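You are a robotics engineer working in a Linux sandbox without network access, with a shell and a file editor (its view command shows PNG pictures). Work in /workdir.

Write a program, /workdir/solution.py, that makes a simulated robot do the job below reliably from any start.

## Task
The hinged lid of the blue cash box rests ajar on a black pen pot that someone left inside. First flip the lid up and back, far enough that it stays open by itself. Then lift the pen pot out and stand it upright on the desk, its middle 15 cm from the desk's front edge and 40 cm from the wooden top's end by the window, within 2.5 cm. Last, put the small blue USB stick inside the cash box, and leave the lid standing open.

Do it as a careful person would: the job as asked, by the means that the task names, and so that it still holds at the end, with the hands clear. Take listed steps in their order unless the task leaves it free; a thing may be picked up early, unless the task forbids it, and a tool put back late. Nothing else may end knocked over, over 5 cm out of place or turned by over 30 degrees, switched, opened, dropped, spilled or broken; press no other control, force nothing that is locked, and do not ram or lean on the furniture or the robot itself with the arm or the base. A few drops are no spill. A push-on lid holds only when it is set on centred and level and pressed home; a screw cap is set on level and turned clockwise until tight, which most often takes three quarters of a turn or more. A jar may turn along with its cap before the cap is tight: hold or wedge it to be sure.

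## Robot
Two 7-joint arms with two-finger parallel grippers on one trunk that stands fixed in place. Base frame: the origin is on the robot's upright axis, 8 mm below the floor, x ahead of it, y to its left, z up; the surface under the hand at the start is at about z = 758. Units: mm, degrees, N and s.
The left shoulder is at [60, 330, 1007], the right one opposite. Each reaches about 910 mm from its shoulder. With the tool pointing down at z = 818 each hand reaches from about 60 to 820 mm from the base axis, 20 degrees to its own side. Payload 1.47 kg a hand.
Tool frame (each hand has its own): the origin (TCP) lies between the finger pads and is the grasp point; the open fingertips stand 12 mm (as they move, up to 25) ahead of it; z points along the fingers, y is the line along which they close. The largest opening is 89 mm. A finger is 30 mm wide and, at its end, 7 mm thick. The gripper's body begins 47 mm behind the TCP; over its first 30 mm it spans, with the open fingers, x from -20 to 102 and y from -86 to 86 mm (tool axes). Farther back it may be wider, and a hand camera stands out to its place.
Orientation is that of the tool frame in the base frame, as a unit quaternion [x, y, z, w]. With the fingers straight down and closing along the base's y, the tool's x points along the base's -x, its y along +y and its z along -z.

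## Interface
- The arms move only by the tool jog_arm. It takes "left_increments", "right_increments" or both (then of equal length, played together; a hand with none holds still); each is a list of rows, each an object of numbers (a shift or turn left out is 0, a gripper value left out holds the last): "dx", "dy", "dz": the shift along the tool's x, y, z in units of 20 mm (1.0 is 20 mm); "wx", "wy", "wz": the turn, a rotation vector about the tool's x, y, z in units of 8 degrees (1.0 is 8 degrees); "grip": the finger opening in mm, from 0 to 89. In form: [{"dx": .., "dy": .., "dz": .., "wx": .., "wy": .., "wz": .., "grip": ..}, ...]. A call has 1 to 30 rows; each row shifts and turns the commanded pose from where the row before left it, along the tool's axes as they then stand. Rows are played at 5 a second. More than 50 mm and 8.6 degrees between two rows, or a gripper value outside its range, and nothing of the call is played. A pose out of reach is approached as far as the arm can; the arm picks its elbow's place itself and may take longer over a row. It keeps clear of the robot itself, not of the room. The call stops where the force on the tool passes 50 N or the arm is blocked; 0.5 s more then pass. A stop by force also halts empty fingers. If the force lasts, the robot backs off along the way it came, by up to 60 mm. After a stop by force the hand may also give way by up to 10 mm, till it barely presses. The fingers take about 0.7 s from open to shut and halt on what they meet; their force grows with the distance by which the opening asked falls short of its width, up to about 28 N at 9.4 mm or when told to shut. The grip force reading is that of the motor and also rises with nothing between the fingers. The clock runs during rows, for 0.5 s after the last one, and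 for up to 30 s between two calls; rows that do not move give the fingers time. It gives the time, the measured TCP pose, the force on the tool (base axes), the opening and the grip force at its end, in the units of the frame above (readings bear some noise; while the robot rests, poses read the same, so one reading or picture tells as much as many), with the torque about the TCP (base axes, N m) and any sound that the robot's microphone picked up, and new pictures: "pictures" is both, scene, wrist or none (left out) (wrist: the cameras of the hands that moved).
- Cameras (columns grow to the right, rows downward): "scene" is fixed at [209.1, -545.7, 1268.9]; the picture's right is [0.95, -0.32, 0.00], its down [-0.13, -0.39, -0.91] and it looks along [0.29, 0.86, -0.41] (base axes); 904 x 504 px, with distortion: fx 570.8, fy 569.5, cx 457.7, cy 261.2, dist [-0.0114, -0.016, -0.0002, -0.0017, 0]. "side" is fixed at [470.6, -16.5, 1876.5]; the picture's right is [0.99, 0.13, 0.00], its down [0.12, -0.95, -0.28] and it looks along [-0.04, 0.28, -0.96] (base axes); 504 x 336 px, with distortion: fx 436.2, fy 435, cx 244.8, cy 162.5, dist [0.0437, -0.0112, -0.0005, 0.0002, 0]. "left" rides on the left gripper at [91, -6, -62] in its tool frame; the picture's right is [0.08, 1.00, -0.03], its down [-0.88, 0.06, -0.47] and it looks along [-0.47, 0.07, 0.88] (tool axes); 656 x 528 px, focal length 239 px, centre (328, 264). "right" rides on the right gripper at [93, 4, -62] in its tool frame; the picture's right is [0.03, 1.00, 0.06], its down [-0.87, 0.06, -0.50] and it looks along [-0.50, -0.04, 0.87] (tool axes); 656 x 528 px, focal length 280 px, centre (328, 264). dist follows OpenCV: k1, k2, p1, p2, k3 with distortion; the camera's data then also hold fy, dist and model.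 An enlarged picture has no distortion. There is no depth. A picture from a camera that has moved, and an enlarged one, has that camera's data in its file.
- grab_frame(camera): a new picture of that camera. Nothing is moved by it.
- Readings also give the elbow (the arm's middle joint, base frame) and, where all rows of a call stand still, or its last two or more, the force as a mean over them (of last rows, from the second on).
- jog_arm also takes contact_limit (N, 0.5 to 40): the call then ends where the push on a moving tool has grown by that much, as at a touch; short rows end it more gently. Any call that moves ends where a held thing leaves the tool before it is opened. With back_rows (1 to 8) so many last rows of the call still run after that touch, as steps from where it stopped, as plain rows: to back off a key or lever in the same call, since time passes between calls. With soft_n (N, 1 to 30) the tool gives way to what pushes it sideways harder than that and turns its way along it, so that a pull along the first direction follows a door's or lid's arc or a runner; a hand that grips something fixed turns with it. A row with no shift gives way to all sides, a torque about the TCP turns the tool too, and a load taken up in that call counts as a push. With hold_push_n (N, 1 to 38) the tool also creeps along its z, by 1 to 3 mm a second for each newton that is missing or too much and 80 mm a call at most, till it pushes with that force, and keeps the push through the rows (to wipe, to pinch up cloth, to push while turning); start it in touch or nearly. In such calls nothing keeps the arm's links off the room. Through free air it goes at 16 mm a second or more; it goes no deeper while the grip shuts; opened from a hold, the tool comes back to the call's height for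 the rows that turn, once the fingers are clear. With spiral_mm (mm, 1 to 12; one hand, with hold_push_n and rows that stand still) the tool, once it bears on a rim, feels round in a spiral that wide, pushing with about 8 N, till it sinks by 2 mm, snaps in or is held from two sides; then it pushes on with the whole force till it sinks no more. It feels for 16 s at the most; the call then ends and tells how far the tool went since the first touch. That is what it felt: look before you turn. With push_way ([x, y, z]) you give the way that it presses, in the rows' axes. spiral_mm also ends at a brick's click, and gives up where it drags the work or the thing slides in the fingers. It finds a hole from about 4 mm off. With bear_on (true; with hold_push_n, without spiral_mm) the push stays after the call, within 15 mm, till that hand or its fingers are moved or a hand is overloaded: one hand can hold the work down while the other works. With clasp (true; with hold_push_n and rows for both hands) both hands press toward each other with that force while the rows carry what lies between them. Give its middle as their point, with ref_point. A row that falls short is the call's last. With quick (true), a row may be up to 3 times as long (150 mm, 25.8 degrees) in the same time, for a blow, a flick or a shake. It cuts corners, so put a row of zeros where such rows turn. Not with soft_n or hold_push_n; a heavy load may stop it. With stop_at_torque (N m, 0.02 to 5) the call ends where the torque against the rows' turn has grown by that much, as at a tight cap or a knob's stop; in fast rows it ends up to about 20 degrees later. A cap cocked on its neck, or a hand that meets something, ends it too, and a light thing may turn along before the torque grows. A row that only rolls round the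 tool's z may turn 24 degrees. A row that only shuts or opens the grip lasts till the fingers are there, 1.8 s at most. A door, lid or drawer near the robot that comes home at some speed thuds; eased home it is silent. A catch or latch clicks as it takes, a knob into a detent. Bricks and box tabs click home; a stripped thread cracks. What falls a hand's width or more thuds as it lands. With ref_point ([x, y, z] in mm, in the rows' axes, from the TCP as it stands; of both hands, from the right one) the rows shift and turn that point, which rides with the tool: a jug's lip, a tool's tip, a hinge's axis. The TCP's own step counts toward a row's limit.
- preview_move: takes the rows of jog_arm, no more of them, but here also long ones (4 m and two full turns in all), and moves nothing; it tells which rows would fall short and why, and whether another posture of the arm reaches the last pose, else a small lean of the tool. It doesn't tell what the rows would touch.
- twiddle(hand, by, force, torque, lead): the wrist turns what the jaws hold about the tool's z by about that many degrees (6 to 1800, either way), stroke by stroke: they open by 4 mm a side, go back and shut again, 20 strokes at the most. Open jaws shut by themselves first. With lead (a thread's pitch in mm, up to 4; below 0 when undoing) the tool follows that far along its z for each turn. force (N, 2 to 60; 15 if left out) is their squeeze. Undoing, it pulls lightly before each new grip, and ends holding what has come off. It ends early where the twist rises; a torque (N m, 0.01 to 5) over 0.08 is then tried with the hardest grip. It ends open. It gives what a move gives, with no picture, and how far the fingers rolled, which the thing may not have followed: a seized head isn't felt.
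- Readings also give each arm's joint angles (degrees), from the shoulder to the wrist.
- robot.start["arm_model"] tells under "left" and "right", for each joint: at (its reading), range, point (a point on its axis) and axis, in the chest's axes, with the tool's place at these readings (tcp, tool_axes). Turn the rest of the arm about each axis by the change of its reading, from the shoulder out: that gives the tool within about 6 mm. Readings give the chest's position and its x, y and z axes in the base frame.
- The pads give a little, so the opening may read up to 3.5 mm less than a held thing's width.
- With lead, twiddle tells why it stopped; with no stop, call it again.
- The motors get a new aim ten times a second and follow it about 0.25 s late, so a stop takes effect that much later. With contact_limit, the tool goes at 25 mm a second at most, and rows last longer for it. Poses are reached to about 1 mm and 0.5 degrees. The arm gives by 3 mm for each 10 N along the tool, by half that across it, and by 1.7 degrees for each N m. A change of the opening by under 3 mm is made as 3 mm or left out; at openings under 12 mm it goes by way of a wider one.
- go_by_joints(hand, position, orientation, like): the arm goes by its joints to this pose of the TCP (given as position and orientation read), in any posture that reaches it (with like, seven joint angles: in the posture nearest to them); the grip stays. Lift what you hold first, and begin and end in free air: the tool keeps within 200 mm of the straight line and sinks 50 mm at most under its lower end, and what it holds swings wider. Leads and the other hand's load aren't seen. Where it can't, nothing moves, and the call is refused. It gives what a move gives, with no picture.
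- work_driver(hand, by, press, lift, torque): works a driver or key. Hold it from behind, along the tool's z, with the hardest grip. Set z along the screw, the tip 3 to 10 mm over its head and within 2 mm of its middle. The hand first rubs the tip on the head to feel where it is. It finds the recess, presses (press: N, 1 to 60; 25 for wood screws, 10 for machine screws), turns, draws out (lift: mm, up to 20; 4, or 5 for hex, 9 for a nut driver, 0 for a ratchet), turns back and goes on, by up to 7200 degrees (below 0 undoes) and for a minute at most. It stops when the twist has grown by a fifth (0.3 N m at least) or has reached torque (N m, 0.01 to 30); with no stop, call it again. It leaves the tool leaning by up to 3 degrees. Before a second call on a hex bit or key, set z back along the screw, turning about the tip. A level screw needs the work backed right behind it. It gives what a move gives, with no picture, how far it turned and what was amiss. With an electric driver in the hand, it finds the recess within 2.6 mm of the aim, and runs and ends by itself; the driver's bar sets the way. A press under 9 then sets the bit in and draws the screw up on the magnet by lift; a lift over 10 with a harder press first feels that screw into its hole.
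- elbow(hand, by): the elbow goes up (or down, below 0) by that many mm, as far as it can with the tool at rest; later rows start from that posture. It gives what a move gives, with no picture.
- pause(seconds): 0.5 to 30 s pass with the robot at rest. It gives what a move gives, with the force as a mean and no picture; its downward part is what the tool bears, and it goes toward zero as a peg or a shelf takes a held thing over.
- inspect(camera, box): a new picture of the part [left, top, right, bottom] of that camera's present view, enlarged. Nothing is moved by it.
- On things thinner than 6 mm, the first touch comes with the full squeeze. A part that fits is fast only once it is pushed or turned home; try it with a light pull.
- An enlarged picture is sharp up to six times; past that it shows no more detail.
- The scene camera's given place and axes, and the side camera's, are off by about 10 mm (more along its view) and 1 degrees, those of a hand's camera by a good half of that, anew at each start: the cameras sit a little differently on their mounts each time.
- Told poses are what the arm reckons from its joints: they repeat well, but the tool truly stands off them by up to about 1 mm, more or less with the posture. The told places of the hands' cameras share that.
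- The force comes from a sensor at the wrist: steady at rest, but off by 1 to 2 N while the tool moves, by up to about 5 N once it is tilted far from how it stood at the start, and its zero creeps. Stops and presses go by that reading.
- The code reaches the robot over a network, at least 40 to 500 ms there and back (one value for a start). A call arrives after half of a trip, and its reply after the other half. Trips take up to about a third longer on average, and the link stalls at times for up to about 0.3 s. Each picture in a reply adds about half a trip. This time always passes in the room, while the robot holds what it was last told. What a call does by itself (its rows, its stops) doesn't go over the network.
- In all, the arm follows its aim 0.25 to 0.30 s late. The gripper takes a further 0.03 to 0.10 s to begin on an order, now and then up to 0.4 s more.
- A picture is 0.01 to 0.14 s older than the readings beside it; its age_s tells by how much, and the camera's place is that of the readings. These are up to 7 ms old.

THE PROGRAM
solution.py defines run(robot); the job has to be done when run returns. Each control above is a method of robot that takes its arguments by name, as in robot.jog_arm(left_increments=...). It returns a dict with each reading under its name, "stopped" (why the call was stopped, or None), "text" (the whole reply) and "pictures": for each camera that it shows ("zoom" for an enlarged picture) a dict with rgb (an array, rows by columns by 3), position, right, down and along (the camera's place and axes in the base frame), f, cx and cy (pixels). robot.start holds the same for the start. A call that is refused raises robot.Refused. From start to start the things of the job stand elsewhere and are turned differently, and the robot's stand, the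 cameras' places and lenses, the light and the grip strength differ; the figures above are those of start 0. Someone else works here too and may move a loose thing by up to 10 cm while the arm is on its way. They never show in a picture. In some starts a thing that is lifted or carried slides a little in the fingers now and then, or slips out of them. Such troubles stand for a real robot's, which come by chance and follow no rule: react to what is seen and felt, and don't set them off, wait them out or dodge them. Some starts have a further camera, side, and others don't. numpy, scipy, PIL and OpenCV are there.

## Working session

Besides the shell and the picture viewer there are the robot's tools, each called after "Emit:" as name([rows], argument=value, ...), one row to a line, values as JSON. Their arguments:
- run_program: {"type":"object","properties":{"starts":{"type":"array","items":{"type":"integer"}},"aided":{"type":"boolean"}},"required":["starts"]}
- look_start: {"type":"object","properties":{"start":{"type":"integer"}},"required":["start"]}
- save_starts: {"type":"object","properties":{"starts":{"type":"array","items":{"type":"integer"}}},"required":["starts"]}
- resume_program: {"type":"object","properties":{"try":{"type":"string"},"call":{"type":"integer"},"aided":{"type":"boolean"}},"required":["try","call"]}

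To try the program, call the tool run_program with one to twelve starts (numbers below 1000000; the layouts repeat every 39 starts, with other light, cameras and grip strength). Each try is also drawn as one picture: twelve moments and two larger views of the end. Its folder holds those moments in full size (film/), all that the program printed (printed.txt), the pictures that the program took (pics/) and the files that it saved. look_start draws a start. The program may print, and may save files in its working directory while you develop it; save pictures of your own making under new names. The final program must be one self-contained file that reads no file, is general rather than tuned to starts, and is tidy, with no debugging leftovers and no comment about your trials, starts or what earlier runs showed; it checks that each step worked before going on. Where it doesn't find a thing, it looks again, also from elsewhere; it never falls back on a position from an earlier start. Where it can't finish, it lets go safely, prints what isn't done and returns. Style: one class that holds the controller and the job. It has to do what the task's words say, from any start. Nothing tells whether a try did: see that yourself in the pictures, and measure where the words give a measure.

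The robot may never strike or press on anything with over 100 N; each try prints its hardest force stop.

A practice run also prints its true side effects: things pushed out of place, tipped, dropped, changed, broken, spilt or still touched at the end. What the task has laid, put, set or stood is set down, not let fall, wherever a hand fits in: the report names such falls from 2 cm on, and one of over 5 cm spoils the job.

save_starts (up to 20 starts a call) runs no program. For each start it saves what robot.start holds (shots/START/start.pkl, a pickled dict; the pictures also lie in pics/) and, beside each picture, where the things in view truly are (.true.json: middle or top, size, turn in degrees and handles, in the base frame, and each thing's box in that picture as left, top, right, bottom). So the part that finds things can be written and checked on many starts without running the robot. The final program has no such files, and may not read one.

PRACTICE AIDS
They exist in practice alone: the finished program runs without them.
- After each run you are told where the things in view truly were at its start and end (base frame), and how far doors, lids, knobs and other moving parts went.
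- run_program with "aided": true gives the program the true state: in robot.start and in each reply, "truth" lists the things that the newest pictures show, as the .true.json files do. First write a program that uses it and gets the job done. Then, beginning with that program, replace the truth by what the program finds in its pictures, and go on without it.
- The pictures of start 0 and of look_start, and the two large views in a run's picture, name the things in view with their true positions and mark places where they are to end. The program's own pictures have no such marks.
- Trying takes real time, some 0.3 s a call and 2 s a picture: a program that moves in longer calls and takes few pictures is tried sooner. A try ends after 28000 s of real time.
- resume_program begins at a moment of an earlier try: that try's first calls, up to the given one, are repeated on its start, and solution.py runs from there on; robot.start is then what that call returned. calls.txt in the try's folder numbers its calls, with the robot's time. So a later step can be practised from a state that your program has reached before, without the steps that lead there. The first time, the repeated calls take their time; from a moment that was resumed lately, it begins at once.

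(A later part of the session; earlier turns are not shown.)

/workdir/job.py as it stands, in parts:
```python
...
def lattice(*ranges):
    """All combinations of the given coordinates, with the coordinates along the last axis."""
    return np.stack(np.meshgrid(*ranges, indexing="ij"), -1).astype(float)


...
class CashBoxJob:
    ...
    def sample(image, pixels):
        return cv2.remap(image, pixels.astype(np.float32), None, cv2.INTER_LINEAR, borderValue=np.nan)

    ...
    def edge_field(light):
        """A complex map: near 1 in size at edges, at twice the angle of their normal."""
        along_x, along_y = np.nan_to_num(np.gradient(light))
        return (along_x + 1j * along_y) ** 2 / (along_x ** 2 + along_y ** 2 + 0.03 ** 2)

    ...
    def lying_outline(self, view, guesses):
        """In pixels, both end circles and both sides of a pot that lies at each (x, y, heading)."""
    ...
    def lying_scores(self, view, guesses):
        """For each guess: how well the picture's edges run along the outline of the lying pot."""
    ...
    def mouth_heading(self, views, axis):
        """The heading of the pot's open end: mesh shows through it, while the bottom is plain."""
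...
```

```bash
cd /workdir && sed -n 420,760p job.py
```

```text
    def goal(self):
        return self.desk_corner + self.desk_axes @ (GOAL_FROM_FRONT, -GOAL_FROM_END)

    def turning_place(self):
        """A place with room for the leaning hand, on the side of the box away from the window."""
        along = (self.box_middle() - self.desk_corner) @ self.desk_axes[:, 1]
        return self.desk_corner + self.desk_axes @ (170, along - 310)

    def pot_error(self):
        return np.linalg.norm(self.pot.place - self.goal()) if self.pot.standing else np.inf

    def hand_for(self, place):
        return "left" if self.to_box(np.r_[place, self.desk_z])[1] > BOX_HALF_WIDTH else "right"

    @staticmethod
    def block_distance(points, low, high):
        beyond = np.maximum(low - points, points - high)
        return np.linalg.norm(np.maximum(beyond, 0), axis=-1) + np.minimum(beyond.max(-1), 0)

    @staticmethod
    def tip_length(opening):
        """How far the fingertips stand ahead of the TCP; they swing on links 55 mm long."""
        return np.sqrt(55 ** 2 - (opening / 2 - 9) ** 2) - 30

    def finger_points(self, opening):
        """Points that fill each of the two fingers, in tool axes."""
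        x, share, height = lattice(np.linspace(-15, 15, 7), np.linspace(0, 1, 5), range(0, 76, 5)).reshape(-1, 3).T
        finger = np.c_[x, opening / 2 + share * np.interp(height, *FINGER_PROFILE), self.tip_length(opening) - height]
        return finger, finger * (1, -1, 1)

    def clearance(self, poses, openings):
        """The least distance of the hand from the box, its lid and key, and the standing pot."""
        parts = [finger for opening in openings for finger in self.finger_points(opening)]
        parts += [lattice(*(np.linspace(*span, 12) for span in block)).reshape(-1, 3) for block in HAND_BLOCKS]
        points = np.vstack([np.vstack(parts) @ tool_axes(pose).T + pose[:3] for pose in poses])
        local = self.to_box(points)
        on_lid = (local - [0, 0, HINGE_HEIGHT]) @ rotation("y", self.box[3])
        distances = [np.hypot(self.outside_box(points), np.maximum(local[:, 2] - BOX_WALL, 0)) - 1,
                     self.block_distance(on_lid, *LID_BLOCK), self.block_distance(local, *LOCK_BLOCK)]
        if self.pot.standing:
            beside = np.linalg.norm(points[:, :2] - self.pot.place, axis=1) - self.pot.radius
            distances.append(np.maximum(beside, local[:, 2] - self.pot.height))
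        return np.min(distances)

    def tip_depth(self, pose, opening):
        """How far the fingers' lowest point lies under the TCP."""
        return -min(np.vstack(self.finger_points(opening)) @ tool_axes(pose)[2])

    # ---------------------------------------------------------------- grasps and ways

    def plan_moving_pot(self):
        """Pinch the pot's near wall; carry it low, and high only over the wall of the box."""
        pinch = rotation("z", self.box[2]) @ [3.5 - self.pot.radius, 0, self.pot.height - 3]
        start, end = (make_pose(np.r_[place, self.floor_under(place)] + pinch, self.box[2] + 90)
                      for place in (self.pot.place, self.goal()))
        line = np.linspace(start, end, 15)
        gaps = abs(self.to_box(line[:, :3])[:, 1] - BOX_HALF_WIDTH) - self.pot.radius
        line[:, 2] = end[2] + np.interp(gaps, (20, 55), (BOX_WALL + 22, 24))
        return SimpleNamespace(pose=start, opening=36, way=[*line, end])

    def plan_righting_pot(self):
        """Take the lying pot round its body from above, and tip the hand until it is upright."""
        pot, under_mouth, pitch = self.pot, 27, -14
        yaw = (pot.heading + 200) % 360 - 20
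        hold = rotation("z", pot.heading) @ [pot.height / 2 - under_mouth, 0, pot.radius - 1.5]
        hold += np.r_[pot.place, self.floor_under(pot.place)]
        starts = [backed(leant_pose(hold, yaw, roll, pitch), 3) for roll in (0, 10, -10, 20, -20, 30, -30)]
        start = max(starts, key=lambda pose: min(self.clearance([pose, backed(pose, 65)], [FULLY_OPEN]), 7))
        high = self.desk_z + BOX_WALL + pot.radius + 22
        over = [leant_pose(np.r_[place, high], yaw, 0, pitch) for place in (hold[:2], self.goal())]
        for turn in (105, 90, 125, 145):
            end = leant_pose(np.r_[self.goal(), self.desk_z + pot.height - under_mouth], turn, 0, 90 + pitch)
            way = over + [at_height(end, high), shifted(end, (0, 0, 15)), end]
            if self.reachable(POT_HAND, self.way_over(POT_HAND, start) + way):
                return SimpleNamespace(pose=start, opening=FULLY_OPEN, way=way)
        raise RuntimeError("the pen pot lies on its side where the arm cannot right it")

    def resting_pose(self, place, yaw, grasp, pitch, opening):
        """The pose with the grasp's pinch point over the place and the fingertips on the surface."""
        pose = leant_pose((0, 0, 0), yaw, grasp.roll, pitch)
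        pinch = tool_axes(pose) @ [grasp.offset, 0, self.tip_length(grasp.width) - 3]
        return shifted(pose, np.r_[place - pinch[:2], self.floor_under(place) + self.tip_depth(pose, opening)])

    @staticmethod
    def grasp_styles():
        """Ways to take the stick: end to end or not, opening, pitch, roll, offset along the pads."""
        across = [(False, opening, pitch, roll, slide - 8 * np.sign(pitch)) for opening, pitch, roll, slide
                  in itertools.product((36, 28), (0, 15, -15, 30), (0, 8, -8), (0, 10, -10, 20, -20, 28, -28))]
        endwise = [(True, 82, sign * pitch, 0, sign * offset) for sign in (1, -1)
                   for pitch, offset in ((0, 8), (0, 14), (0, 18), (8, 10), (8, 14), (15, 2))]
        return across + endwise + [(True, 82, 0, 0, 0), (True, 82, 30, 0, -3)]

    def stick_grasps(self, hand, styles):
        """The grasps of these styles that the wrist can turn to, the plainest first."""
        grasps = []
        for (endwise, opening, pitch, roll, offset), flip in itertools.product(styles, (0, 180)):
            turn = (SIDE[hand] * self.stick.yaw + 90 * endwise - 35) % 180 + 35 + flip
            grasp = SimpleNamespace(
                endwise=endwise, opening=opening, pitch=pitch, roll=roll, offset=offset,
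                width=STICK_LENGTH if endwise else STICK_WIDTH, key=(endwise, flip, pitch, roll),
                cost=abs(opening - 36) / 3 + abs(pitch) + 2.5 * abs(roll) + abs(offset) + abs(turn - 90) / 15)
            if turn < 280:
                grasp.pose = self.resting_pose(self.stick.place, SIDE[hand] * turn, grasp, pitch, opening)
                grasps.append(grasp)
        return sorted(grasps, key=lambda grasp: grasp.cost)

    def stick_way(self, start, end):
        """The way of the held stick: low over the open desk, high only by the box's walls."""
        low, high = (start[2] - self.floor_under(self.stick.place) + self.desk_z + rise for rise in (20, BOX_WALL + 22))
        start_y, end_y = self.to_box(np.array([start[:3], end[:3]]))[:, 1]
        if max(start_y, end_y) < -BESIDE_BOX:
            way = [at_height(start, low)]
        elif start_y < -BESIDE_BOX:
            way = [at_height(start, low)] + [np.r_[self.from_box([-100, y, 0])[:2], z, end[3:]]
                                             for y, z in ((-BESIDE_BOX, low), (25 - BESIDE_BOX, high))]
        else:
            lifted = backed(start, (start[2] - high) / tool_axes(start)[2, 2])
            way = [lifted] + [np.r_[self.from_box([-135, start_y, 0])[:2], high, pose[3:]] for pose in (start, end)]
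        return way + [at_height(end, way[-1][2]), shifted(end, (0, 0, 12)), end]

    def plan_transfer(self, hand, styles, blocked, end_pose):
        """The plainest grasp whose approach, and whose way to its end pose, are free and in reach."""
        for margin, grasp in itertools.product((6, 3), self.stick_grasps(hand, styles)):
            if grasp.key in blocked or self.clearance([grasp.pose], (grasp.opening, grasp.width)) < margin:
                continue
            above = backed(grasp.pose, 70)
            approach = [at_height(above, self.desk_z + TRAVEL_HEIGHT), above, grasp.pose]
            grasp.way = self.stick_way(grasp.pose, end_pose(grasp))
            if (self.clearance(filled_in(approach), (grasp.opening,)) > 2
                    and self.clearance(filled_in(grasp.way), (grasp.width,)) > 3
                    and self.reachable(hand, approach + grasp.way)):
                return grasp
        return None

    def plan_stowing(self, hand, blocked):
        place, yaw = self.from_box([-95, SIDE[hand] * 20, 0])[:2], self.box[2] + SIDE[hand] * 90
        return self.plan_transfer(hand, self.grasp_styles(), blocked, lambda grasp: self.resting_pose(
            place, yaw, grasp, grasp.pitch, grasp.width))

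    def plan_turning_over(self, hand, blocked):
        """Bring the stick to the turning place, pointing ahead; there, roll it a quarter turn."""
        place, yaw = self.turning_place(), self.box[2]
        if np.linalg.norm(self.stick.place - place) < 30 and abs((self.stick.yaw - yaw + 90) % 180 - 90) < 25:
            return self.plan_transfer(hand, [(True, 82, 55, 0, -8)], (), lambda grasp: self.resting_pose(
                place, yaw + SIDE[hand] * 90, grasp, -20, grasp.width))
        return self.plan_transfer(hand, self.grasp_styles(), blocked, lambda grasp: self.resting_pose(
            place, yaw + SIDE[hand] * (90 if grasp.endwise else 180), grasp, grasp.pitch, grasp.width))

    # ---------------------------------------------------------------- pictures

    def look_from(self, hand, place, height, turn, lean=(0, 0)):
        self.travel(hand, make_pose(np.r_[place, self.desk_z + height], SIDE[hand] * turn, lean), exact=False)
        self.unwind(hand)
        self.play(hand, [{"grip": FULLY_OPEN}, {}, {}])
        return self.make_view(hand, self.robot.grab_frame(camera=hand))

    def look_around(self, hand, place):
        """Two pictures of a place from above, from points well apart."""
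        return [self.look_from(hand, place + (-10, 0), TRAVEL_HEIGHT, 35),
                self.look_from(hand, place + (0, SIDE[hand] * 30), TRAVEL_HEIGHT, 115)]

    def make_view(self, hand, reply):
        view = SimpleNamespace(hand=hand, picture=reply["pictures"][hand], pose=self.pose(hand),
                               opening=self.state[f"{hand}_gripper_width"])
        self.prepare(view)
        return view

    @staticmethod
    def camera(view, mount):
        """The place and axes of a view's camera, corrected by a shift and a turn in its own axes."""
        axes = np.column_stack([view.picture[name] for name in ("right", "down", "along")])
        return (view.picture["position"] + axes @ mount[:3],
                axes @ Rotation.from_rotvec(mount[3:], degrees=True).as_matrix())

    def prepare(self, view):
        """Give a view its camera, and maps of blueness and brightness with the fingers blanked."""
        view.origin, view.axes = self.camera(view, self.mounts[view.hand])
        view.centre = np.array([view.picture["cx"], view.picture["cy"]]) - 0.5
        red, green, blue = cv2.split(cv2.GaussianBlur(view.picture["rgb"].astype(np.float32), (0, 0), 0.7))
        fingers = [finger @ tool_axes(view.pose).T + view.pose[:3] for finger in self.finger_points(view.opening)]
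        view.blue = self.blanked(view, (blue - red) / (blue + red + 20), fingers, 8)
        view.light = self.blanked(view, np.log(red + green + blue + 20), fingers, 8)

    def blanked(self, view, image, solids, margin):
        """The image with NaN where the convex solids are, and margin pixels round them."""
        mask = np.zeros(image.shape, np.uint8)
        for solid in solids:
            hull = cv2.convexHull(np.clip(self.project(view, solid), -20000, 20000).round().astype(np.int32))
            cv2.fillConvexPoly(mask, hull, 1)
            cv2.polylines(mask, [hull], True, 1, 2 * margin)
        return np.where(mask, np.float32("nan"), image)

    @staticmethod
    def project(view, points):
        local = (points - view.origin) @ view.axes
        return local[..., :2] / np.maximum(local[..., 2:], 1) * view.picture["f"] + view.centre

    @staticmethod
    def sample(image, pixels):
        return cv2.remap(image, pixels.astype(np.float32), None, cv2.INTER_LINEAR, borderValue=np.nan)

    def seen_at(self, view, image, points):
        """The image's values at a grid of points of the room."""
        return self.sample(image, self.project(view, points))

    @staticmethod
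    def level_grid(middle, reach, z, spacing):
        spans = [centre + np.arange(-half, half + 0.1, spacing) for centre, half in zip(middle, reach)]
        return lattice(*spans, [z])[:, :, 0]

    @staticmethod
    def window_mean(image, window, cover):
        """The mean under a sliding window; NaN where less than that share of it was seen."""
        kernel = (window / window.sum()).astype(np.float32)
        total, seen = (cv2.filter2D(layer.astype(np.float32), -1, kernel, borderType=cv2.BORDER_CONSTANT)
                       for layer in (np.nan_to_num(image), np.isfinite(image)))
        return np.where(seen > cover, total / np.maximum(seen, cover), np.nan)

    # ---------------------------------------------------------------- cameras and desk

    @staticmethod
    def match_features(views):
        """Features seen in two views: the numbers of both views, and the ray in each camera."""
        sift = cv2.SIFT_create(1500, contrastThreshold=0.015)
        features = []
        for view in views:
            keys, codes = sift.detectAndCompute(cv2.cvtColor(view.picture["rgb"], cv2.COLOR_RGB2GRAY), None)
            slopes = (np.array([key.pt for key in keys]) - 0.25 - view.centre) / view.picture["f"]
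            features.append((np.c_[slopes, np.ones(len(keys))], np.sqrt(codes / codes.sum(1, keepdims=True))))
        pairs, rays = [], []
        for i, j in itertools.combinations(range(len(views)), 2):
            if np.linalg.norm(views[i].origin - views[j].origin) > 50:
                for best, second in cv2.BFMatcher().knnMatch(features[i][1], features[j][1], 2):
                    if best.distance < 0.8 * second.distance:
                        pairs.append((i, j))
                        rays.append((features[i][0][best.queryIdx], features[j][0][best.trainIdx]))
        return np.array(pairs), np.array(rays)

    def triangulate(self, views, mounts, pairs, rays):
        """For each pair of rays: where they meet, by how much they miss, and both depths."""
        mounts = dict(zip(SIDE, mounts.reshape(2, 6)))
        origins, axes = map(np.array, zip(*(self.camera(view, mounts[view.hand]) for view in views)))
        first, second = np.einsum("nkij,nkj->kni", axes[pairs], rays)
        base = origins[pairs[:, 1]] - origins[pairs[:, 0]]
        normal = np.cross(first, second)
        size = np.linalg.norm(normal, axis=1) + 1e-9
        depths = np.array([(np.cross(base, ray) * normal).sum(1) / size ** 2 for ray in (second, first)])
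        return origins[pairs[:, 0]] + first * depths[0, :, None], (base * normal).sum(1) / size, depths

    def calibrate(self, views):
        """Correct the cameras' mounts so that matched rays meet; most meet at the desk's height."""
        pairs, rays = self.match_features(views)
        mounts, spread = np.zeros(12), np.tile([5, 5, 5, 0.5, 0.5, 0.5], 2)
        _, miss, depths = self.triangulate(views, mounts, pairs, rays)
        sane = (depths.min(0) > 150) & (depths.max(0) < 1300) & (abs(miss) < 25 + 0.02 * depths.sum(0))
        pairs, rays, weight = pairs[sane], rays[sane], 500 / depths.sum(0)[sane]

        def residuals(trial, noise):
            error = self.triangulate(views, trial, pairs, rays)[1] * weight / noise
            return np.r_[np.sign(error) * np.sqrt(np.log1p(error ** 2)), trial / spread]

        for noise in (5, 1.5, 0.5):
            mounts = least_squares(residuals, mounts, x_scale=spread, args=(noise,)).x
        points, miss, _ = self.triangulate(views, mounts, pairs, rays)
        heights = points[(abs(miss * weight) < 0.8) & (abs(points[:, 2] - ROUGH_DESK_Z) < 45), 2]
        if len(heights) < 20:
            raise RuntimeError("the pictures show too little to measure the desk's height")
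        commonest = heights[np.argmax((abs(heights - heights[:, None]) < 1.5).sum(0))]
        self.desk_z = np.median(heights[abs(heights - commonest) < 2.5])
        self.mounts = dict(zip(SIDE, mounts.reshape(2, 6)))
        for view in views:
            self.prepare(view)

    def wood_edge(self, views, starts, way, length):
        """The line (point, direction) where scans from the starts along the way turn dark."""
        scans = starts[:, None] + np.arange(length)[:, None] * way
        scans = np.dstack([scans, np.full(scans.shape[:2], self.desk_z)])
        points = []
        for view in views:
            light = self.seen_at(view, view.light, scans)
            drops = np.nan_to_num(light[:, :-6] - light[:, 6:])
            for scan, drop in zip(scans[:, 3:, :2], drops):
                first = np.argmax(drop > 0.4)
                point = scan[first + np.argmax(drop[first:first + 8])]
                if drop[first] > 0.4 and 0 < (point - view.origin[:2]) @ way < 550:
                    points.append(point)
        if len(points) < 12:
            return None
        points = np.array(points)
        best = np.zeros(len(points), bool)
        for angle in np.arange(-25, 25, 0.5):
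            offsets = points @ rotation("z", angle)[:2, :2] @ way
            close = abs(offsets - offsets[:, None]) < 3
            best = max(best, close[np.argmax(close.sum(0))], key=np.sum)
        if best.sum() < 12:
            return None
        middle = points[best].mean(0)
        return middle, np.linalg.svd(points[best] - middle, full_matrices=False)[2][0]

    def measure_desk(self, views):
        starts = self.box_middle() + lattice([60], np.r_[-600:-200:15, 200:650:15]).reshape(-1, 2)
        front = self.wood_edge(views, starts, np.array([-1, 0]), 450)
        if front is None:
            return False
        along = front[1] * np.sign(front[1][1])
        axes = np.array([[along[1], -along[0]], along]).T
        beside_box = (self.box_middle() - front[0]) @ along + 250
        starts = front[0] + lattice(range(15, 300, 8), [beside_box]).reshape(-1, 2) @ axes.T
        end = self.wood_edge(views, starts, along, 800)
        if end is None or abs(end[1] @ along) > 0.08:
            return False
        self.desk_corner, self.desk_axes = front[0] + (end[0] - front[0]) @ along * along, axes
        return True

    def locate_desk(self, views):
        viewpoints = [((20, 540), 300, 75), ((40, 400), 340, 120), ((60, 250), 340, 160)]
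        while not self.measure_desk(views):
            if not viewpoints:
                raise RuntimeError("the desk's front edge and window end cannot be made out")
            offset, height, turn = viewpoints.pop(0)
            views = views + [self.look_from("left", self.box_middle() + offset, height, turn)]

    # ---------------------------------------------------------------- the cash box

    def rough_box_place(self, views):
        """The middle of the box-sized patch that is blue in all views and most unlike its surround."""
        grid = self.level_grid((450, 0), (400, 700), self.desk_z + 75, 5)
        blue = np.fmin.reduce([self.seen_at(view, view.blue, grid) for view in views])
        x, y = abs(np.mgrid[-140:141:5, -180:181:5])
        contrast = np.nan_to_num(self.window_mean(blue, (x < 75) & (y < 115), 0.7)
                                 - self.window_mean(blue, (x > 105) | (y > 145), 0.4))
        return grid.reshape(-1, 3)[np.argmax(contrast), :2] if contrast.max() > 0.2 else None

    def box_solids(self, box):
        """The corners of the two convex solids that make up the box: its body and its lid."""
        def ring(inset, z):
            radius, corners = 7, np.array([(1, 1), (-1, 1), (-1, -1), (1, -1)]).repeat(3, 0)
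            angles = np.radians(np.add.outer(range(0, 360, 90), (0, 45, 90)).ravel())
            half = np.array([BOX_DEPTH / 2 - 1, BOX_HALF_WIDTH]) - inset - radius
            outline = corners * half + radius * np.c_[np.cos(angles), np.sin(angles)]
            return np.c_[outline - [BOX_DEPTH / 2 + 1, 0], np.full(len(angles), z)]
```

```bash
cd /workdir && sed -n 760,1100p job.py; cat tail.py; cat summ.py; cat mk.py; cat b3.txt
```

```text
            return np.c_[outline - [BOX_DEPTH / 2 + 1, 0], np.full(len(angles), z)]

        body = np.r_[ring(BOX_TAPER, 0), ring(0, BOX_WALL)]
        lid = np.r_[ring(0, 0), ring(0, LID_SKIRT), ring(LID_INSET, LID_TOP)]
        lid = lid @ rotation("y", box[3]).T + [0, 0, HINGE_HEIGHT]
        return self.from_box(body, box), self.from_box(lid, box)

    def outline_edges(self, view, solids, reach):
        """Pair points on the solids' outline with the best blue edge within reach pixels.

        Returns the points as blends of the solids' corners, the edges' pixels, the outward
        normals, and whether there is an edge at all.
        """
        corners = np.vstack(solids)
        pixels = self.project(view, corners).astype(np.float32)
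        parts = np.split(np.arange(len(corners)), [len(solids[0])])
        hulls = [part[cv2.convexHull(pixels[part], returnPoints=False).ravel()] for part in parts]
        unit = np.eye(len(corners))
        marks = []
        for hull, other in zip(hulls, hulls[::-1]):
            for i, j in zip(hull, np.roll(hull, -1)):
                side = pixels[j] - pixels[i]
                length = np.linalg.norm(side)
                for share in np.linspace(0, 1, int(min(length / 6, 30)) + 2)[1:-1]:
                    blend = unit[i] * (1 - share) + unit[j] * share
                    pixel = self.project(view, blend @ corners)
                    if cv2.pointPolygonTest(pixels[other], tuple(pixel), True) < -3:
                        marks.append((blend, pixel, (side[1] / length, -side[0] / length)))
        if not marks:
            return unit[:0], np.zeros((0, 2)), np.zeros((0, 2)), np.zeros(0, bool)
        blends, pixels, normals = map(np.array, zip(*marks))
        steps = np.arange(-reach - 1, reach + 1.1, 0.5)
        blue = self.sample(view.blue, pixels[:, None] + steps[:, None] * normals[:, None])
        seen = np.isfinite(blue).all(1)
        drops = (blue[:, :-4] - blue[:, 4:])[seen]
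        edges = pixels[seen] + steps[2:-2][drops.argmax(1), None] * normals[seen]
        return blends[seen], edges, normals[seen], drops.max(1) > 0.06

    def fit_box(self, views, box):
        """Draw the box's outline onto the pictures' edges. Returns the share that fits, and the box."""
        def misses(trial, edges):
            corners = np.vstack(self.box_solids(trial))
            return np.concatenate([
                np.where(found, ((self.project(view, blends @ corners) - pixels) * normals).sum(1), 10)
                for view, (blends, pixels, normals, found) in zip(views, edges)] + [[100 * (trial[4] - 1)]])

        for reach in (24, 16, 10, 6, 4):
            edges = [self.outline_edges(view, self.box_solids(box), reach) for view in views]
            fit = least_squares(misses, box, args=(edges,), loss="cauchy", f_scale=reach / 5,
                                x_scale=(1, 1, 0.5, 0.5, 0.01), max_nfev=20)
            box = fit.x
        plausible = len(fit.fun) > 50 and abs(box[4] - 1) < 0.12 and -2 < box[3] < 130
        return (np.mean(abs(fit.fun) < 2.5) if plausible else 0), box

    def measure_box(self, views):
        guesses = [] if self.box is None else [np.r_[self.box[:3], LID_RELEASE, self.box[4]], self.box]
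        middle = self.rough_box_place(views)
        if middle is not None:
            guesses += [np.r_[middle + rotation("z", yaw)[:2, 0] * BOX_DEPTH / 2, yaw, angle, 1]
                        for angle in (15, LID_RELEASE, 35) for yaw in (0, 20, -20)]
        best = 0.5
        for guess in guesses:
            share, box = self.fit_box(views, guess)
            if share > best:
                best, self.box = share, box
            if best > 0.7:
                break
        return best > 0.5

    def locate_box(self, views):
        viewpoints = [("left", (380, 130)), ("right", (380, -130))]
        while not self.measure_box(views):
            if not viewpoints:
                raise RuntimeError("the cash box cannot be made out")
            hand, place = viewpoints.pop(0)
            views = [self.look_from(hand, place, 360, turn) for turn in (25, 90)]

    # ---------------------------------------------------------------- the pen pot

    @staticmethod
    def edge_field(light):
        """A complex map: near 1 in size at edges, at twice the angle of their normal."""
        along_x, along_y = np.nan_to_num(np.gradient(light))
        return (along_x + 1j * along_y) ** 2 / (along_x ** 2 + along_y ** 2 + 0.03 ** 2)

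    def ring_scores(self, views, grid, radii, spacing):
        """For each radius and grid point: how well the pictures' edges run along that circle."""
        field = np.mean([self.edge_field(cv2.GaussianBlur(self.seen_at(view, view.light, grid), (3, 3), 0.6))
                         for view in views], 0)
        x, y = np.mgrid[-36:37, -36:37] * spacing
        scores = []
        for radius in radii:
            band = np.clip(3.5 - abs(np.hypot(x, y) - radius + 1.5), 0, 1.5)
            kernel = band / band.sum() * np.exp(2j * np.arctan2(y, x))
            scores.append(sum(cv2.filter2D(part(field).astype(np.float32), -1, part(kernel).astype(np.float32),
                                           borderType=cv2.BORDER_CONSTANT) for part in (np.real, np.imag)))
        return np.array(scores)

    def detect_standing_pot(self, views, near):
        """An upright pot near that place: a level rim straight over a foot of the same size."""
        spacing, radii = 1.5, np.arange(34, 48.1, 1.5)
        grid = self.level_grid(near, (180, 180), self.desk_z + 6, spacing)
        foot = self.ring_scores(views, grid, radii, spacing)
        best, pot = 0.48, None
        for height in np.arange(78, 124, 2.5):
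            rim = self.ring_scores(views, grid + [0, 0, height - 6], radii, spacing)
            score = 0.7 * rim + 0.3 * foot
            if score.max() > best:
                size, row, column = np.unravel_index(np.argmax(score), score.shape)
                best, place = score.max(), grid[row, column, :2]
                pot = SimpleNamespace(place=place, radius=radii[size], standing=True, score=best,
                                      height=self.desk_z + height - self.floor_under(place))
        return pot

    def lying_outline(self, view, guesses):
        """In pixels, both end circles and both sides of a pot that lies at each (x, y, heading)."""
        axes = Rotation.from_euler("z", guesses[:, 2:], degrees=True).as_matrix()[:, None]
        along, radius = axes[..., 0] * self.pot.height / 2, self.pot.radius - 1.5
        middle = np.c_[guesses[:, :2], self.floor_under(guesses[:, :2]) + radius][:, None]
        share = np.linspace(-1, 1, 17)[:, None]
        circle = radius * (np.cos(np.pi * share) * axes[..., 1] + np.sin(np.pi * share) * axes[..., 2])
        side = np.cross(along, middle - view.origin)
        side *= radius / np.linalg.norm(side, axis=-1, keepdims=True)
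        curves = (circle + along, circle - along, share * along + side, share * along - side)
        return [self.project(view, middle + curve) for curve in curves]

    def lying_scores(self, view, guesses):
        """For each guess: how well the picture's edges run along the outline of the lying pot."""
        field = self.edge_field(view.light.T).T
        field = cv2.GaussianBlur(np.dstack([field.real, field.imag]), (0, 0), 2)
        scores = 0
        for curve in self.lying_outline(view, guesses):
            normal = np.angle(np.gradient(curve, axis=1) @ (1j, -1))
            scores += (np.nan_to_num(self.sample(field, curve)) @ (1, 1j) * np.exp(-2j * normal)).real.mean(1) / 4
        return scores

    def fit_lying_pot(self, views, near):
        """The place and heading (x, y, heading) of the pot's axis if it lies near there."""
        guess = np.r_[near, 90]
        for reach, step, turn_reach, turn_step in ((160, 5, 90, 12), (8, 2, 12, 3), (2, 0.5, 3, 1)):
            shifts = np.arange(-reach, reach, step)
            guesses = guess + lattice(shifts, shifts, range(-turn_reach, turn_reach, turn_step)).reshape(-1, 3)
            scores = np.concatenate([np.mean([self.lying_scores(view, part) for view in views], 0)
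                                     for part in np.array_split(guesses, 4)])
            guess = guesses[np.argmax(scores)]
        self.score = scores.max()
        return guess if scores.max() > 0.24 else None

    def mouth_heading(self, views, axis):
        """The heading of the pot's open end: mesh shows through it, while the bottom is plain."""
        textures = []
        for view in views:
            ends = np.vstack(self.lying_outline(view, axis[None])[:2])
            discs = np.hstack(np.linspace(ends.mean(1, keepdims=True), ends, 12)[1:9])
            textures.append(np.median(self.sample(np.hypot(*np.gradient(view.light)), discs), 1))
        ahead, behind = np.fmin.reduce(textures)
        self.score = [self.score, ahead, behind]
        return axis[2] + 180 * (behind > ahead)

    def detect_lying_pot(self, views, near):
        """The pot on its side, confirmed by a look from beyond each of its ends."""
        rough = self.fit_lying_pot(views, near)
        if rough is None:
            return None
        turn = (rough[2] + 70) % 180 + 20
        over = rough[:2] + 70 * rotation("z", turn)[:2, 0]
        views = [self.look_from(POT_HAND, over + shift * rotation("z", turn)[:2, 1], TRAVEL_HEIGHT, turn)
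                 for shift in (-135, 135)]
        axis = self.fit_lying_pot(views, rough[:2])
        if axis is None or np.linalg.norm((axis - rough)[:2]) > 20:
            return None
        return SimpleNamespace(place=axis[:2], heading=self.mouth_heading(views, axis), standing=False,
                               radius=self.pot.radius, height=self.pot.height, score=self.score)

    def locate_pot(self, near):
        between = (self.box_middle() + self.goal()) / 2
        for place in (near, between, self.box_middle() - (30, 30), self.goal() - (80, 0), self.goal() + (60, 60)):
            views = self.look_around(POT_HAND, place)
            pot = self.detect_standing_pot(views, place) or (self.pot and self.detect_lying_pot(views, place))
            if pot:
                self.pot = pot
                return
        raise RuntimeError("the pen pot is nowhere to be seen")

    # ---------------------------------------------------------------- the USB stick

    def best_bar(self, image, grid, spacing):
        """The stick-sized bar that stands out most on all sides: its contrast, middle and yaw."""
        offsets = lattice(*[np.arange(-30, 31) * spacing] * 2)
        yaws = np.arange(0, 180, 12)
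        scores = []
        for yaw in yaws:
            a, b = np.moveaxis(offsets @ rotation("z", yaw)[:2, :2], -1, 0)
            borders = [(abs(a) < 20) & (abs(b - shift) < 3) for shift in (-14, 14)]
            borders += [(abs(b) < 6) & (abs(a - shift) < 3) for shift in (-41, 41)]
            around = np.array([self.window_mean(image, border, 0.4) for border in borders])
            contrast = self.window_mean(image, (abs(a) < 20) & (abs(b) < 6.5), 0.7) - np.fmax.reduce(around)
            scores.append(np.nan_to_num(contrast) * (np.isfinite(around).sum(0) >= 3))
        scores = np.array(scores)
        peak = grid.reshape(-1, 3)[np.argmax(scores.max(0))]
        weights = np.maximum(scores - 0.8 * scores.max(), 1e-12) * (np.linalg.norm(grid - peak, axis=-1) < 20)
        yaw = np.angle(weights.sum((1, 2)) @ np.exp(2j * np.radians(yaws)), deg=True) / 2
        return scores.max(), np.tensordot(weights.sum(0), grid, 2) / weights.sum(), yaw

    def stick_middle(self, views, point, yaw):
        """The middle of the whole stick, plug included: of the stretch that has sharp sides."""
        axes = rotation("z", yaw)
        grid = point + lattice(range(-41, 42), range(-12, 13, 3), [0])[:, :, 0] @ axes.T
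        sharpness = np.nan_to_num(mean_of_seen([abs(np.diff(self.seen_at(view, image, grid), 2)).sum(1)
                                                for view in views for image in (view.blue, view.light / 2)]))
        cover = np.convolve(np.minimum(sharpness, np.percentile(sharpness, 40)), np.ones(STICK_LENGTH + 1), "valid")
        return point + axes[:, 0] * (np.mean(np.flatnonzero(cover >= 0.99 * cover.max())) - 12)

    def label_strength(self, views, point, yaw):
        """How clearly all views show white print between the blue flanks of the stick."""
        grid = point + lattice(range(-12, 13), range(-10, 11), [0])[:, :, 0] @ rotation("z", yaw).T
        strengths = []
        for view in views:
            blue = self.seen_at(view, view.blue, grid)
            flanks = np.minimum(np.maximum.accumulate(blue, 1), np.maximum.accumulate(blue[:, ::-1], 1)[:, ::-1])
            strengths.append(np.percentile((flanks - blue)[:, 6:15].max(1), 85))
        return np.fmin.reduce(strengths)

    def outlined_areas(self, views, grid, allowed):
        """A map that is near 1 on and between sharp edges, and near 0 on a plain surface."""
        slope = mean_of_seen([np.hypot(*np.gradient(self.seen_at(view, view.light, grid))) for view in views])
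        edges = (np.nan_to_num(slope ** 2 / (slope ** 2 + 0.08 ** 2)) * allowed).astype(np.float32)
        filled = cv2.morphologyEx(edges, cv2.MORPH_CLOSE, cv2.getStructuringElement(cv2.MORPH_ELLIPSE, (13, 13)))
        return np.where(allowed & np.isfinite(slope), filled, np.nan)

    def detect_stick(self, views):
        """On the desk the stick shows by its colour, in the blue box by its outline."""
        spacing = 1.5
        grid = self.level_grid(self.box_middle() - (0, 100), (300, 650), self.desk_z + 6, spacing)
        depth = (grid[..., :2] - self.desk_corner) @ self.desk_axes[:, 0]
        solids = self.box_solids(self.box)
        blue = mean_of_seen([self.seen_at(view, self.blanked(view, view.blue, solids, 2), grid) for view in views])
        finds = [self.best_bar(np.where((depth > 4) & (depth < 400), blue / 0.17, np.nan), grid, spacing)]
        if self.box[3] > LID_STAYS_OPEN:
            grid = self.level_grid(self.box_middle(), (150, 180), self.desk_z + BOX_FLOOR + 7, spacing)
            open_floor = self.outside_box(grid) < -9
            for view in views:
                over_wall = grid + (view.origin - grid) * (BOX_WALL - 11) / (view.origin - grid)[..., 2:]
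                open_floor &= self.outside_box(over_wall) < -5
            finds.append(self.best_bar(self.outlined_areas(views, grid, open_floor) / 0.25, grid, spacing))
        strength, point, yaw = max(finds, key=lambda find: find[0])
        if strength < 1:
            return None
        middle = self.stick_middle(views, point, yaw)
        return SimpleNamespace(place=middle[:2], yaw=yaw, inside=self.outside_box(middle) < 0,
                               label_up=self.label_strength(views, middle, yaw) > 0.06,
                               score=[find[0] for find in finds] + [self.label_strength(views, middle, yaw)])

    def locate_stick(self, near):
        """Look where the stick should be, then elsewhere; measure it from straight above."""
        places = [near] + [self.from_box([x, y, 0])[:2]
                           for x, y in ((-100, 0), (-120, -250), (-120, -500), (30, -200), (-120, 220))]
        for _ in range(len(places) + 4):
            if not places:
                break
            place = places.pop(0)
            views = self.look_around(self.hand_for(place), place)
            if np.linalg.norm(place - self.box_middle()) < 60:
                self.locate_box(views)
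            stick = self.detect_stick(views)
            if stick and np.linalg.norm(stick.place - place) < 60:
                self.stick = stick
                return
            if stick:
                places.insert(0, stick.place)
        raise RuntimeError("the USB stick is nowhere to be seen")


def run(robot):
    CashBoxJob(robot).run()

# ---- development only
import pickle, time, traceback
np.set_printoptions(suppress=True, precision=1, linewidth=250)
class Spy:
    def __init__(s, r):
        s.r=r; s.start=r.start; s.Refused=r.Refused; s.f=open('log.txt','w'); s.T={}; s.n=0; s.upd(r.start)
    def log(s,*a): print(*a,file=s.f,flush=True)
    def upd(s,rep):
        t=rep.get('truth') or []
        for x in (t if isinstance(t,list) else t['things']): s.T[x['name']]={**s.T.get(x['name'],{}),**x}
    def __getattr__(s,name):
        def call(**k):
            s.n+=1; rep=getattr(s.r,name)(**k); s.upd(rep)
            if name in('jog_arm','elbow','go_by_joints'):
                h='left' if 'left_increments' in k or k.get('hand')=='left' else 'right'
                s.log(f' #{s.n}',name[0],h[0],len(k.get(h+'_increments',[])),k.get('contact_limit',''),'t',rep['time_s'],np.array(rep[h+'_position']),'F',np.array(rep[h+'_ft_force']),'w',rep[h+'_gripper_width'],'J',np.round(rep[h+'_joint angles']).astype(int),'ez',round(rep[h+'_elbow'][2]),rep['stopped'] or '',rep.get('heard') or '')
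            elif name=='preview_move': s.log(f' #{s.n} preview',rep['text'][:160])
            return rep
        return call
class Dev(CashBoxJob):
    V=[]
    def make_view(s,hand,reply):
        v=super().make_view(hand,reply); p={k:x for k,x in v.picture.items() if k!='rgb'}
        s.V.append(dict(p,png=cv2.imencode('.png',v.picture['rgb'])[1],tool=(v.pose[:3],tool_axes(v.pose)),hand=hand,tag='v%d'%len(s.V),width=v.opening,truth=dict(s.robot.T)))
        s.robot.log('  view',len(s.V)-1,hand,v.pose)
        return v
def short(x):
    if isinstance(x,SimpleNamespace): return {k:(np.round(v,2).tolist() if isinstance(v,(np.ndarray,float,list)) else v) for k,v in vars(x).items() if k!='way'}
    return x
def wrap(name):
    f=getattr(CashBoxJob,name)
    def g(s,*a,**k):
        L=s.robot.log; T=s.robot.T; t=time.process_time(); L('>',name)
        try: r=f(s,*a,**k)
        except Exception: L(traceback.format_exc()); raise
        e=''
        if name in('detect_standing_pot','detect_lying_pot') and r and 'pen pot' in T: u=T['pen pot']; e=np.r_[r.place-u['centre'][:2],r.radius-u['size'][0]/2,r.height-u['size'][2],u['tilt']]
        if name=='detect_stick' and r and 'usb stick' in T: u=T['usb stick']; e=np.r_[(r.place-u['centre'][:2])@rotation('z',u['yaw'])[:2,:2],(r.yaw-u['yaw']+90)%180-90]
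        if name=='measure_box':
            e=s.box
            if 'cash box lid' in T and s.box is not None: u=T['cash box lid']; e=(s.box,s.box[:2]-u['pivot'][:2],u['now'])
        if name=='calibrate': e=(s.desk_z,T.get('left desk end',{}).get('top'),s.mounts)
        if name=='measure_desk' and r: e=s.goal()
        L('<',name,short(r),'ERR',e,'cpu %.1f'%(time.process_time()-t)); return r
    setattr(Dev,name,g)
for n in 'survey open_lid swing_lid move_pot grip_pot carry_pot stow_stick grip_stick carry confirm let_go plan_stowing plan_turning_over calibrate measure_desk measure_box detect_standing_pot detect_lying_pot plan_righting_pot detect_stick set_down'.split()+globals().get('MORE',[]):
    if hasattr(CashBoxJob,n): wrap(n)
def run(robot):
    Dev.V=[]
    try: Dev(Spy(robot)).run()
    finally: pickle.dump(Dev.V,open('views.pkl','wb'))
import sys,re,glob,pickle,numpy as np
from util import truth
for run in sys.argv[1:]:
    s=int(run.rstrip('/').split('start')[1]); T=truth(s); o=[]; ez=2000; j4=0; Fm=0
    for l in open(run+'/log.txt'):
        l=l.rstrip(); nums=lambda t:[float(x) for x in re.findall(r'-?\d+\.?\d*',t.replace('float64','').replace('float32',''))]
        if l.startswith('< calibrate'): n=nums(l); o.append('z%+.1f'%(n[0]-n[3]) if n[3]>700 else 'z=%.0f'%n[0])
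        elif l.startswith('< measure_box'):
            if 'True' in l: n=nums(l.split('ERR')[1].split('cpu')[0]); o.append('box(%.0f,%.0f,%.0f)'%(n[5],n[6],n[3]) if len(n)>5 else 'box%.0f'%n[3])
            else: o.append('BOXMISS')
        elif l.startswith('< measure_desk'):
            if 'True' in l: n=nums(l.split('ERR')[1]); o.append('goal(%.0f,%.0f)'%tuple(n[:2]-T['goal'][:2]))
            else: o.append('DESKMISS')
        elif l.startswith('< detect_'):
            k=l.split()[1][7:].replace('standing_','')
            if 'place' not in l: o.append(k.upper()+'MISS'); continue
            sc=nums(l.split("'score':")[1].split('}')[0]) if 'score' in l else []; e=nums(l.split('ERR')[1].split('cpu')[0])
            o.append(k+('_in' if "'inside': True" in l else '')+'('+','.join('%.0f'%x for x in e)+')'+'/'.join('%.0f'%(100*x) for x in sc))
        elif l.startswith('< grip_') or l.startswith('< set_down'): o.append(l.split()[1]+('+' if 'True' in l else '-FAIL'))
        elif l.startswith('< plan_right'): o.append('RIGHT'+str([round(x) for x in nums(l)[3:6]]).replace(' ',''))
        elif l.startswith('< plan_'): o.append(l[7:11]+('E' if "'endwise': True" in l else '')+str([int(x) for x in nums(l.replace('int64',''))[:4]]).replace(' ','') if 'key' in l else 'NOPLAN')
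        elif l.startswith('> swing') or l.startswith('> let_go') or l.startswith('> right') or l.startswith('> nudge'): o.append(l[2:])
        elif l.startswith('RuntimeError') or 'Error' in l.split(':')[0]: o.append(l)
        elif re.match(r' #\d+ [jeg] ',l):
            F=nums(l.split(' F ')[1].split(']')[0]); J=nums(l.split(' J ')[1].split(']')[0]); ez=min(ez,nums(l.split(' ez ')[1])[0]); j4=max(j4,J[3]); Fm=max(Fm,np.linalg.norm(F)); n=l.split()[0]
            if l.split()[1] in 'eg': o.append(n+'ELBOW')
            if 'left the tool' in l: o.append(n+'SLIP')
            elif 'as was asked' in l: o.append(n+'t')
            elif 'stopped' in l: o.append(n+'STOP:'+l.split('stopped')[1][:90])
            if 'thud' in l: o.append('THUD')
        elif 'preview' in l and 'every row' not in l: o.append('SHORT')
    o=[x for x in o if not re.fullmatch(r'#\d+(ELBOW|t)|stow\[36,0,0,0\]|grip_\w+\+|box\(-?[012],-?[012],10[456]\)|swing_lid',x)]
    print(s,':',*o,'| ez',ez,'J4',j4,'F %.0f'%Fm)
"""python3 mk.py RUN BODYFILE : dev solution that restores the survey's results of RUN and runs the body"""
import sys,re
from util import *
run=sys.argv[1]; s=int(run.split('start')[1]); T=truth(s); A=rz(T['dyaw'])[:2,:2]
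nums=lambda t:[float(x) for x in re.findall(r'-?\d+\.?\d*',t.replace('float64','').replace('float32',''))]
box=None
for l in open(run+'/log.txt'):
    if l.startswith('< calibrate'): z=nums(l)[0]; m=nums(l.split("'left'")[1].split('cpu')[0])
    if l.startswith('< detect_pot {'): pr=nums(l)[2]; ph=nums(l)[3]-z-4
    if l.startswith('< detect_standing_pot {'): pr=nums(l)[2]; ph=nums(l.split("'height'")[1])[0]
    if l.startswith('< measure_box True') and (box is None or box[3]<90): box=nums(l.split('ERR')[1])[:5]
pre=f'''
def run(robot):
    Dev.V=[]; s=Dev(Spy(robot)); L=s.robot.log; T=s.robot.T
    s.desk_z={z}; s.box=np.array({box}); s.mounts=dict(left=np.array({m[:6]}),right=np.array({m[6:12]}))
    s.desk_axes=np.array({A.tolist()}); s.desk_corner=np.array({(T['goal'][:2]-A@[150,-400]).tolist()})
    s.pot=SimpleNamespace(place=s.goal(),radius={pr},height={ph},standing=True)
    try:
'''+''.join('        '+l for l in open(sys.argv[2]))+'''
    except Exception: print(traceback.format_exc())
    pickle.dump(Dev.V,open('views.pkl','wb'))
'''
open('solution.py','w').write(open('job.py').read()+open('tail.py').read()+pre)
s.move_pot()
```

```bash
cd /workdir && cp job.py job_v3.py && python3 - <<'E'
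s=open('job.py').read()
old=s[s.index('    def lying_scores('):s.index('    def mouth_heading(')]
new='''    def lying_scores(self, views, guesses):
        """For each guess: how well the pictures' edges run along the outline, both ends above all."""
        fits = np.zeros((4, len(guesses)))
        for view in views:
            field = self.edge_field(view.light.T).T
            field = cv2.GaussianBlur(np.dstack([field.real, field.imag]), (0, 0), 2)
            for fit, curve in zip(fits, self.lying_outline(view, guesses)):
                normal = np.angle(np.gradient(curve, axis=1) @ (1j, -1))
                edges = np.nan_to_num(self.sample(field, curve)) @ (1, 1j)
                fit += (edges * np.exp(-2j * normal)).real.mean(1) / len(views)
        return (fits.mean(0) + fits[:2].min(0)) / 2

    def fit_lying_pot(self, views, near):
        """The place and heading (x, y, heading) of the pot's axis if it lies near there."""
        guess = np.r_[near, 90]
        for reach, step, turn_reach, turn_step in ((160, 5, 90, 12), (8, 2, 12, 3), (2, 0.5, 3, 1)):
            shifts = np.arange(-reach, reach, step)
            guesses = guess + lattice(shifts, shifts, range(-turn_reach, turn_reach, turn_step)).reshape(-1, 3)
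            scores = np.concatenate([self.lying_scores(views, part) for part in np.array_split(guesses, 4)])
            guess = guesses[np.argmax(scores)]
        self.score = scores.max()
        return guess if scores.max() > 0.2 else None

'''
s=s.replace(old,new).replace("for turn in (105, 90, 125, 145):","for turn in (115, 135, 100, 150):")
open('job.py','w').write(s)
E
ls runs | tail -30; python3 summ.py runs/022_*; python3 mk.py runs/018_start148 b3.txt
```

```text
016_start31
016_start32
016_start33
016_start5
017_start26
018_start104
018_start109
018_start143
018_start148
018_start34
018_start36
018_start37
018_start38
018_start41
018_start63
018_start65
018_start70
019_start30
020_start1
020_start10
020_start14
020_start18
020_start19
020_start28
020_start33
020_start34
020_start35
020_start4
021_start28
022_start35
35 : POTMISS lying_pot(2,0,0,-0,90)37/2/10 RIGHT[86,15,19] set_down+ pot(1,-0,3,-4,0)78/9800 | ez 1144.0 J4 150.0 F 3
```

Emit:
resume_program(try="018_start148", call=57, aided=true)

```text
start 148: the program ran to its end; ended at 170 s after 22 calls; force stops 0; side effects: pen pot tipped; picture: runs/023_start148/film.png
truly, at the start (base frame, mm): cash box lid middle [430.0, 64.0, 848.0], turned to 19.0 degrees (shut 0.0, open 105.0); pen pot middle [383.0, 68.0, 800.0], turned -96.0 degrees; left desk end top [563.0, 501.0, 744.0], turned -95.0 degrees; usb stick middle [296.0, -262.0, 748.0], turned -114.0 degrees; cash box top [421.0, 65.0, 748.0], turned -96.0 degrees; cash box key middle [316.0, 75.0, 776.0], turned to 0.0 degrees (shut 0.0, open 90.0); cash box middle [421.0, 65.0, 770.0], turned -96.0 degrees; invoice bottom sheet middle [627.0, -125.0, 744.0], its own corners [[522.0, -51.0, 744.0], [522.0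, -199.0, 744.0], [732.0, -199.0, 744.0], [732.0, -51.0, 744.0]], 100% lying open; invoice top sheet middle [630.0, -121.0, 744.0], its own corners [[527.0, -45.0, 744.0], [523.0, -193.0, 744.0], [733.0, -198.0, 744.0], [737.0, -50.0, 744.0]], 100% lying open
truly, at the end (base frame, mm): cash box lid middle [550.0, 51.0, 878.0], turned to 105.0 degrees (shut 0.0, open 105.0); pen pot middle [295.0, 298.0, 781.0], turned -64.0 degrees; left desk end top [563.0, 501.0, 744.0], turned -95.0 degrees; usb stick middle [296.0, -262.0, 748.0], turned -114.0 degrees; cash box top [421.0, 65.0, 748.0], turned -96.0 degrees; cash box key middle [316.0, 75.0, 777.0], turned to 0.0 degrees (shut 0.0, open 90.0); grey stapler lever middle [372.0, -610.0, 787.0], turned to -0.0 degrees (shut 0.0, open 10.0); grey stapler tray middle [376.0, -611.0, 770.0], slid to 0.2 (shut 0.0, open 82.0); order form bottom sheet middle [607.0, -314.0, 744.0], its own corners [[511.0, -228.0, 744.0], [493.0, -375.0, 744.0], [702.0, -400.0, 744.0], [720.0, -254.0, 744.0]], 100% lying open; grey stapler middle [364.0, -608.0, 760.0], turned -103.0 degrees; order form top sheet middle [610.0, -310.0, 744.0], its own corners [[517.0, -222.0, 744.0], [495.0, -368.0, 744.0], [703.0, -399.0, 744.0], [725.0, -253.0, 744.0]], 100% lying open; delivery note middle [599.0, -510.0, 744.0], its own corners [[494.0, -437.0, 744.0], [495.0, -585.0, 744.0], [705.0, -583.0, 744.0], [704.0, -435.0, 744.0]], 100% lying open; cash box middle [421.0, 65.0, 770.0], turned -96.0 degrees
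truly, parts that move: cash box lid turns from 0 (shut) to 105 (open) degrees: 19 at the start, 19 to 105 on the way, 105 at the end; cash box key turns from 0 (shut) to 90 (open) degrees: 0 at the start, 0 to 0 on the way, 0 at the end; grey stapler lever turns from 0 (shut) to 10 (open) degrees: -0 at the start, -0 to -0 on the way, -0 at the end; grey stapler tray slides from 0 (shut) to 82 (open) mm: 0.2 at the start, 0.2 to 0.2 on the way, 0.2 at the end; drawer key turns from 0 (shut) to 90 (open) degrees: 0 at the start, 0 to 0 on the way, 0 at the end
Traceback (most recent call last):
  File "solution.py", line 1095, in run
    s.move_pot()
    ~~~~~~~~~~^^
  File "solution.py", line 1070, in g
    try: r=f(s,*a,**k)
           ~^^^^^^^^^^
  File "solution.py", line 200, in move_pot
    grasp = self.plan_moving_pot() if self.pot.standing else self.plan_righting_pot()
                                                             ~~~~~~~~~~~~~~~~~~~~~~^^
  File "solution.py", line 1070, in g
    try: r=f(s,*a,**k)
           ~^^^^^^^^^^
  File "solution.py", line 495, in plan_righting_pot
    raise RuntimeError("the pen pot lies on its side where the arm cannot right it")
RuntimeError: the pen pot lies on its side where the arm cannot right it
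```

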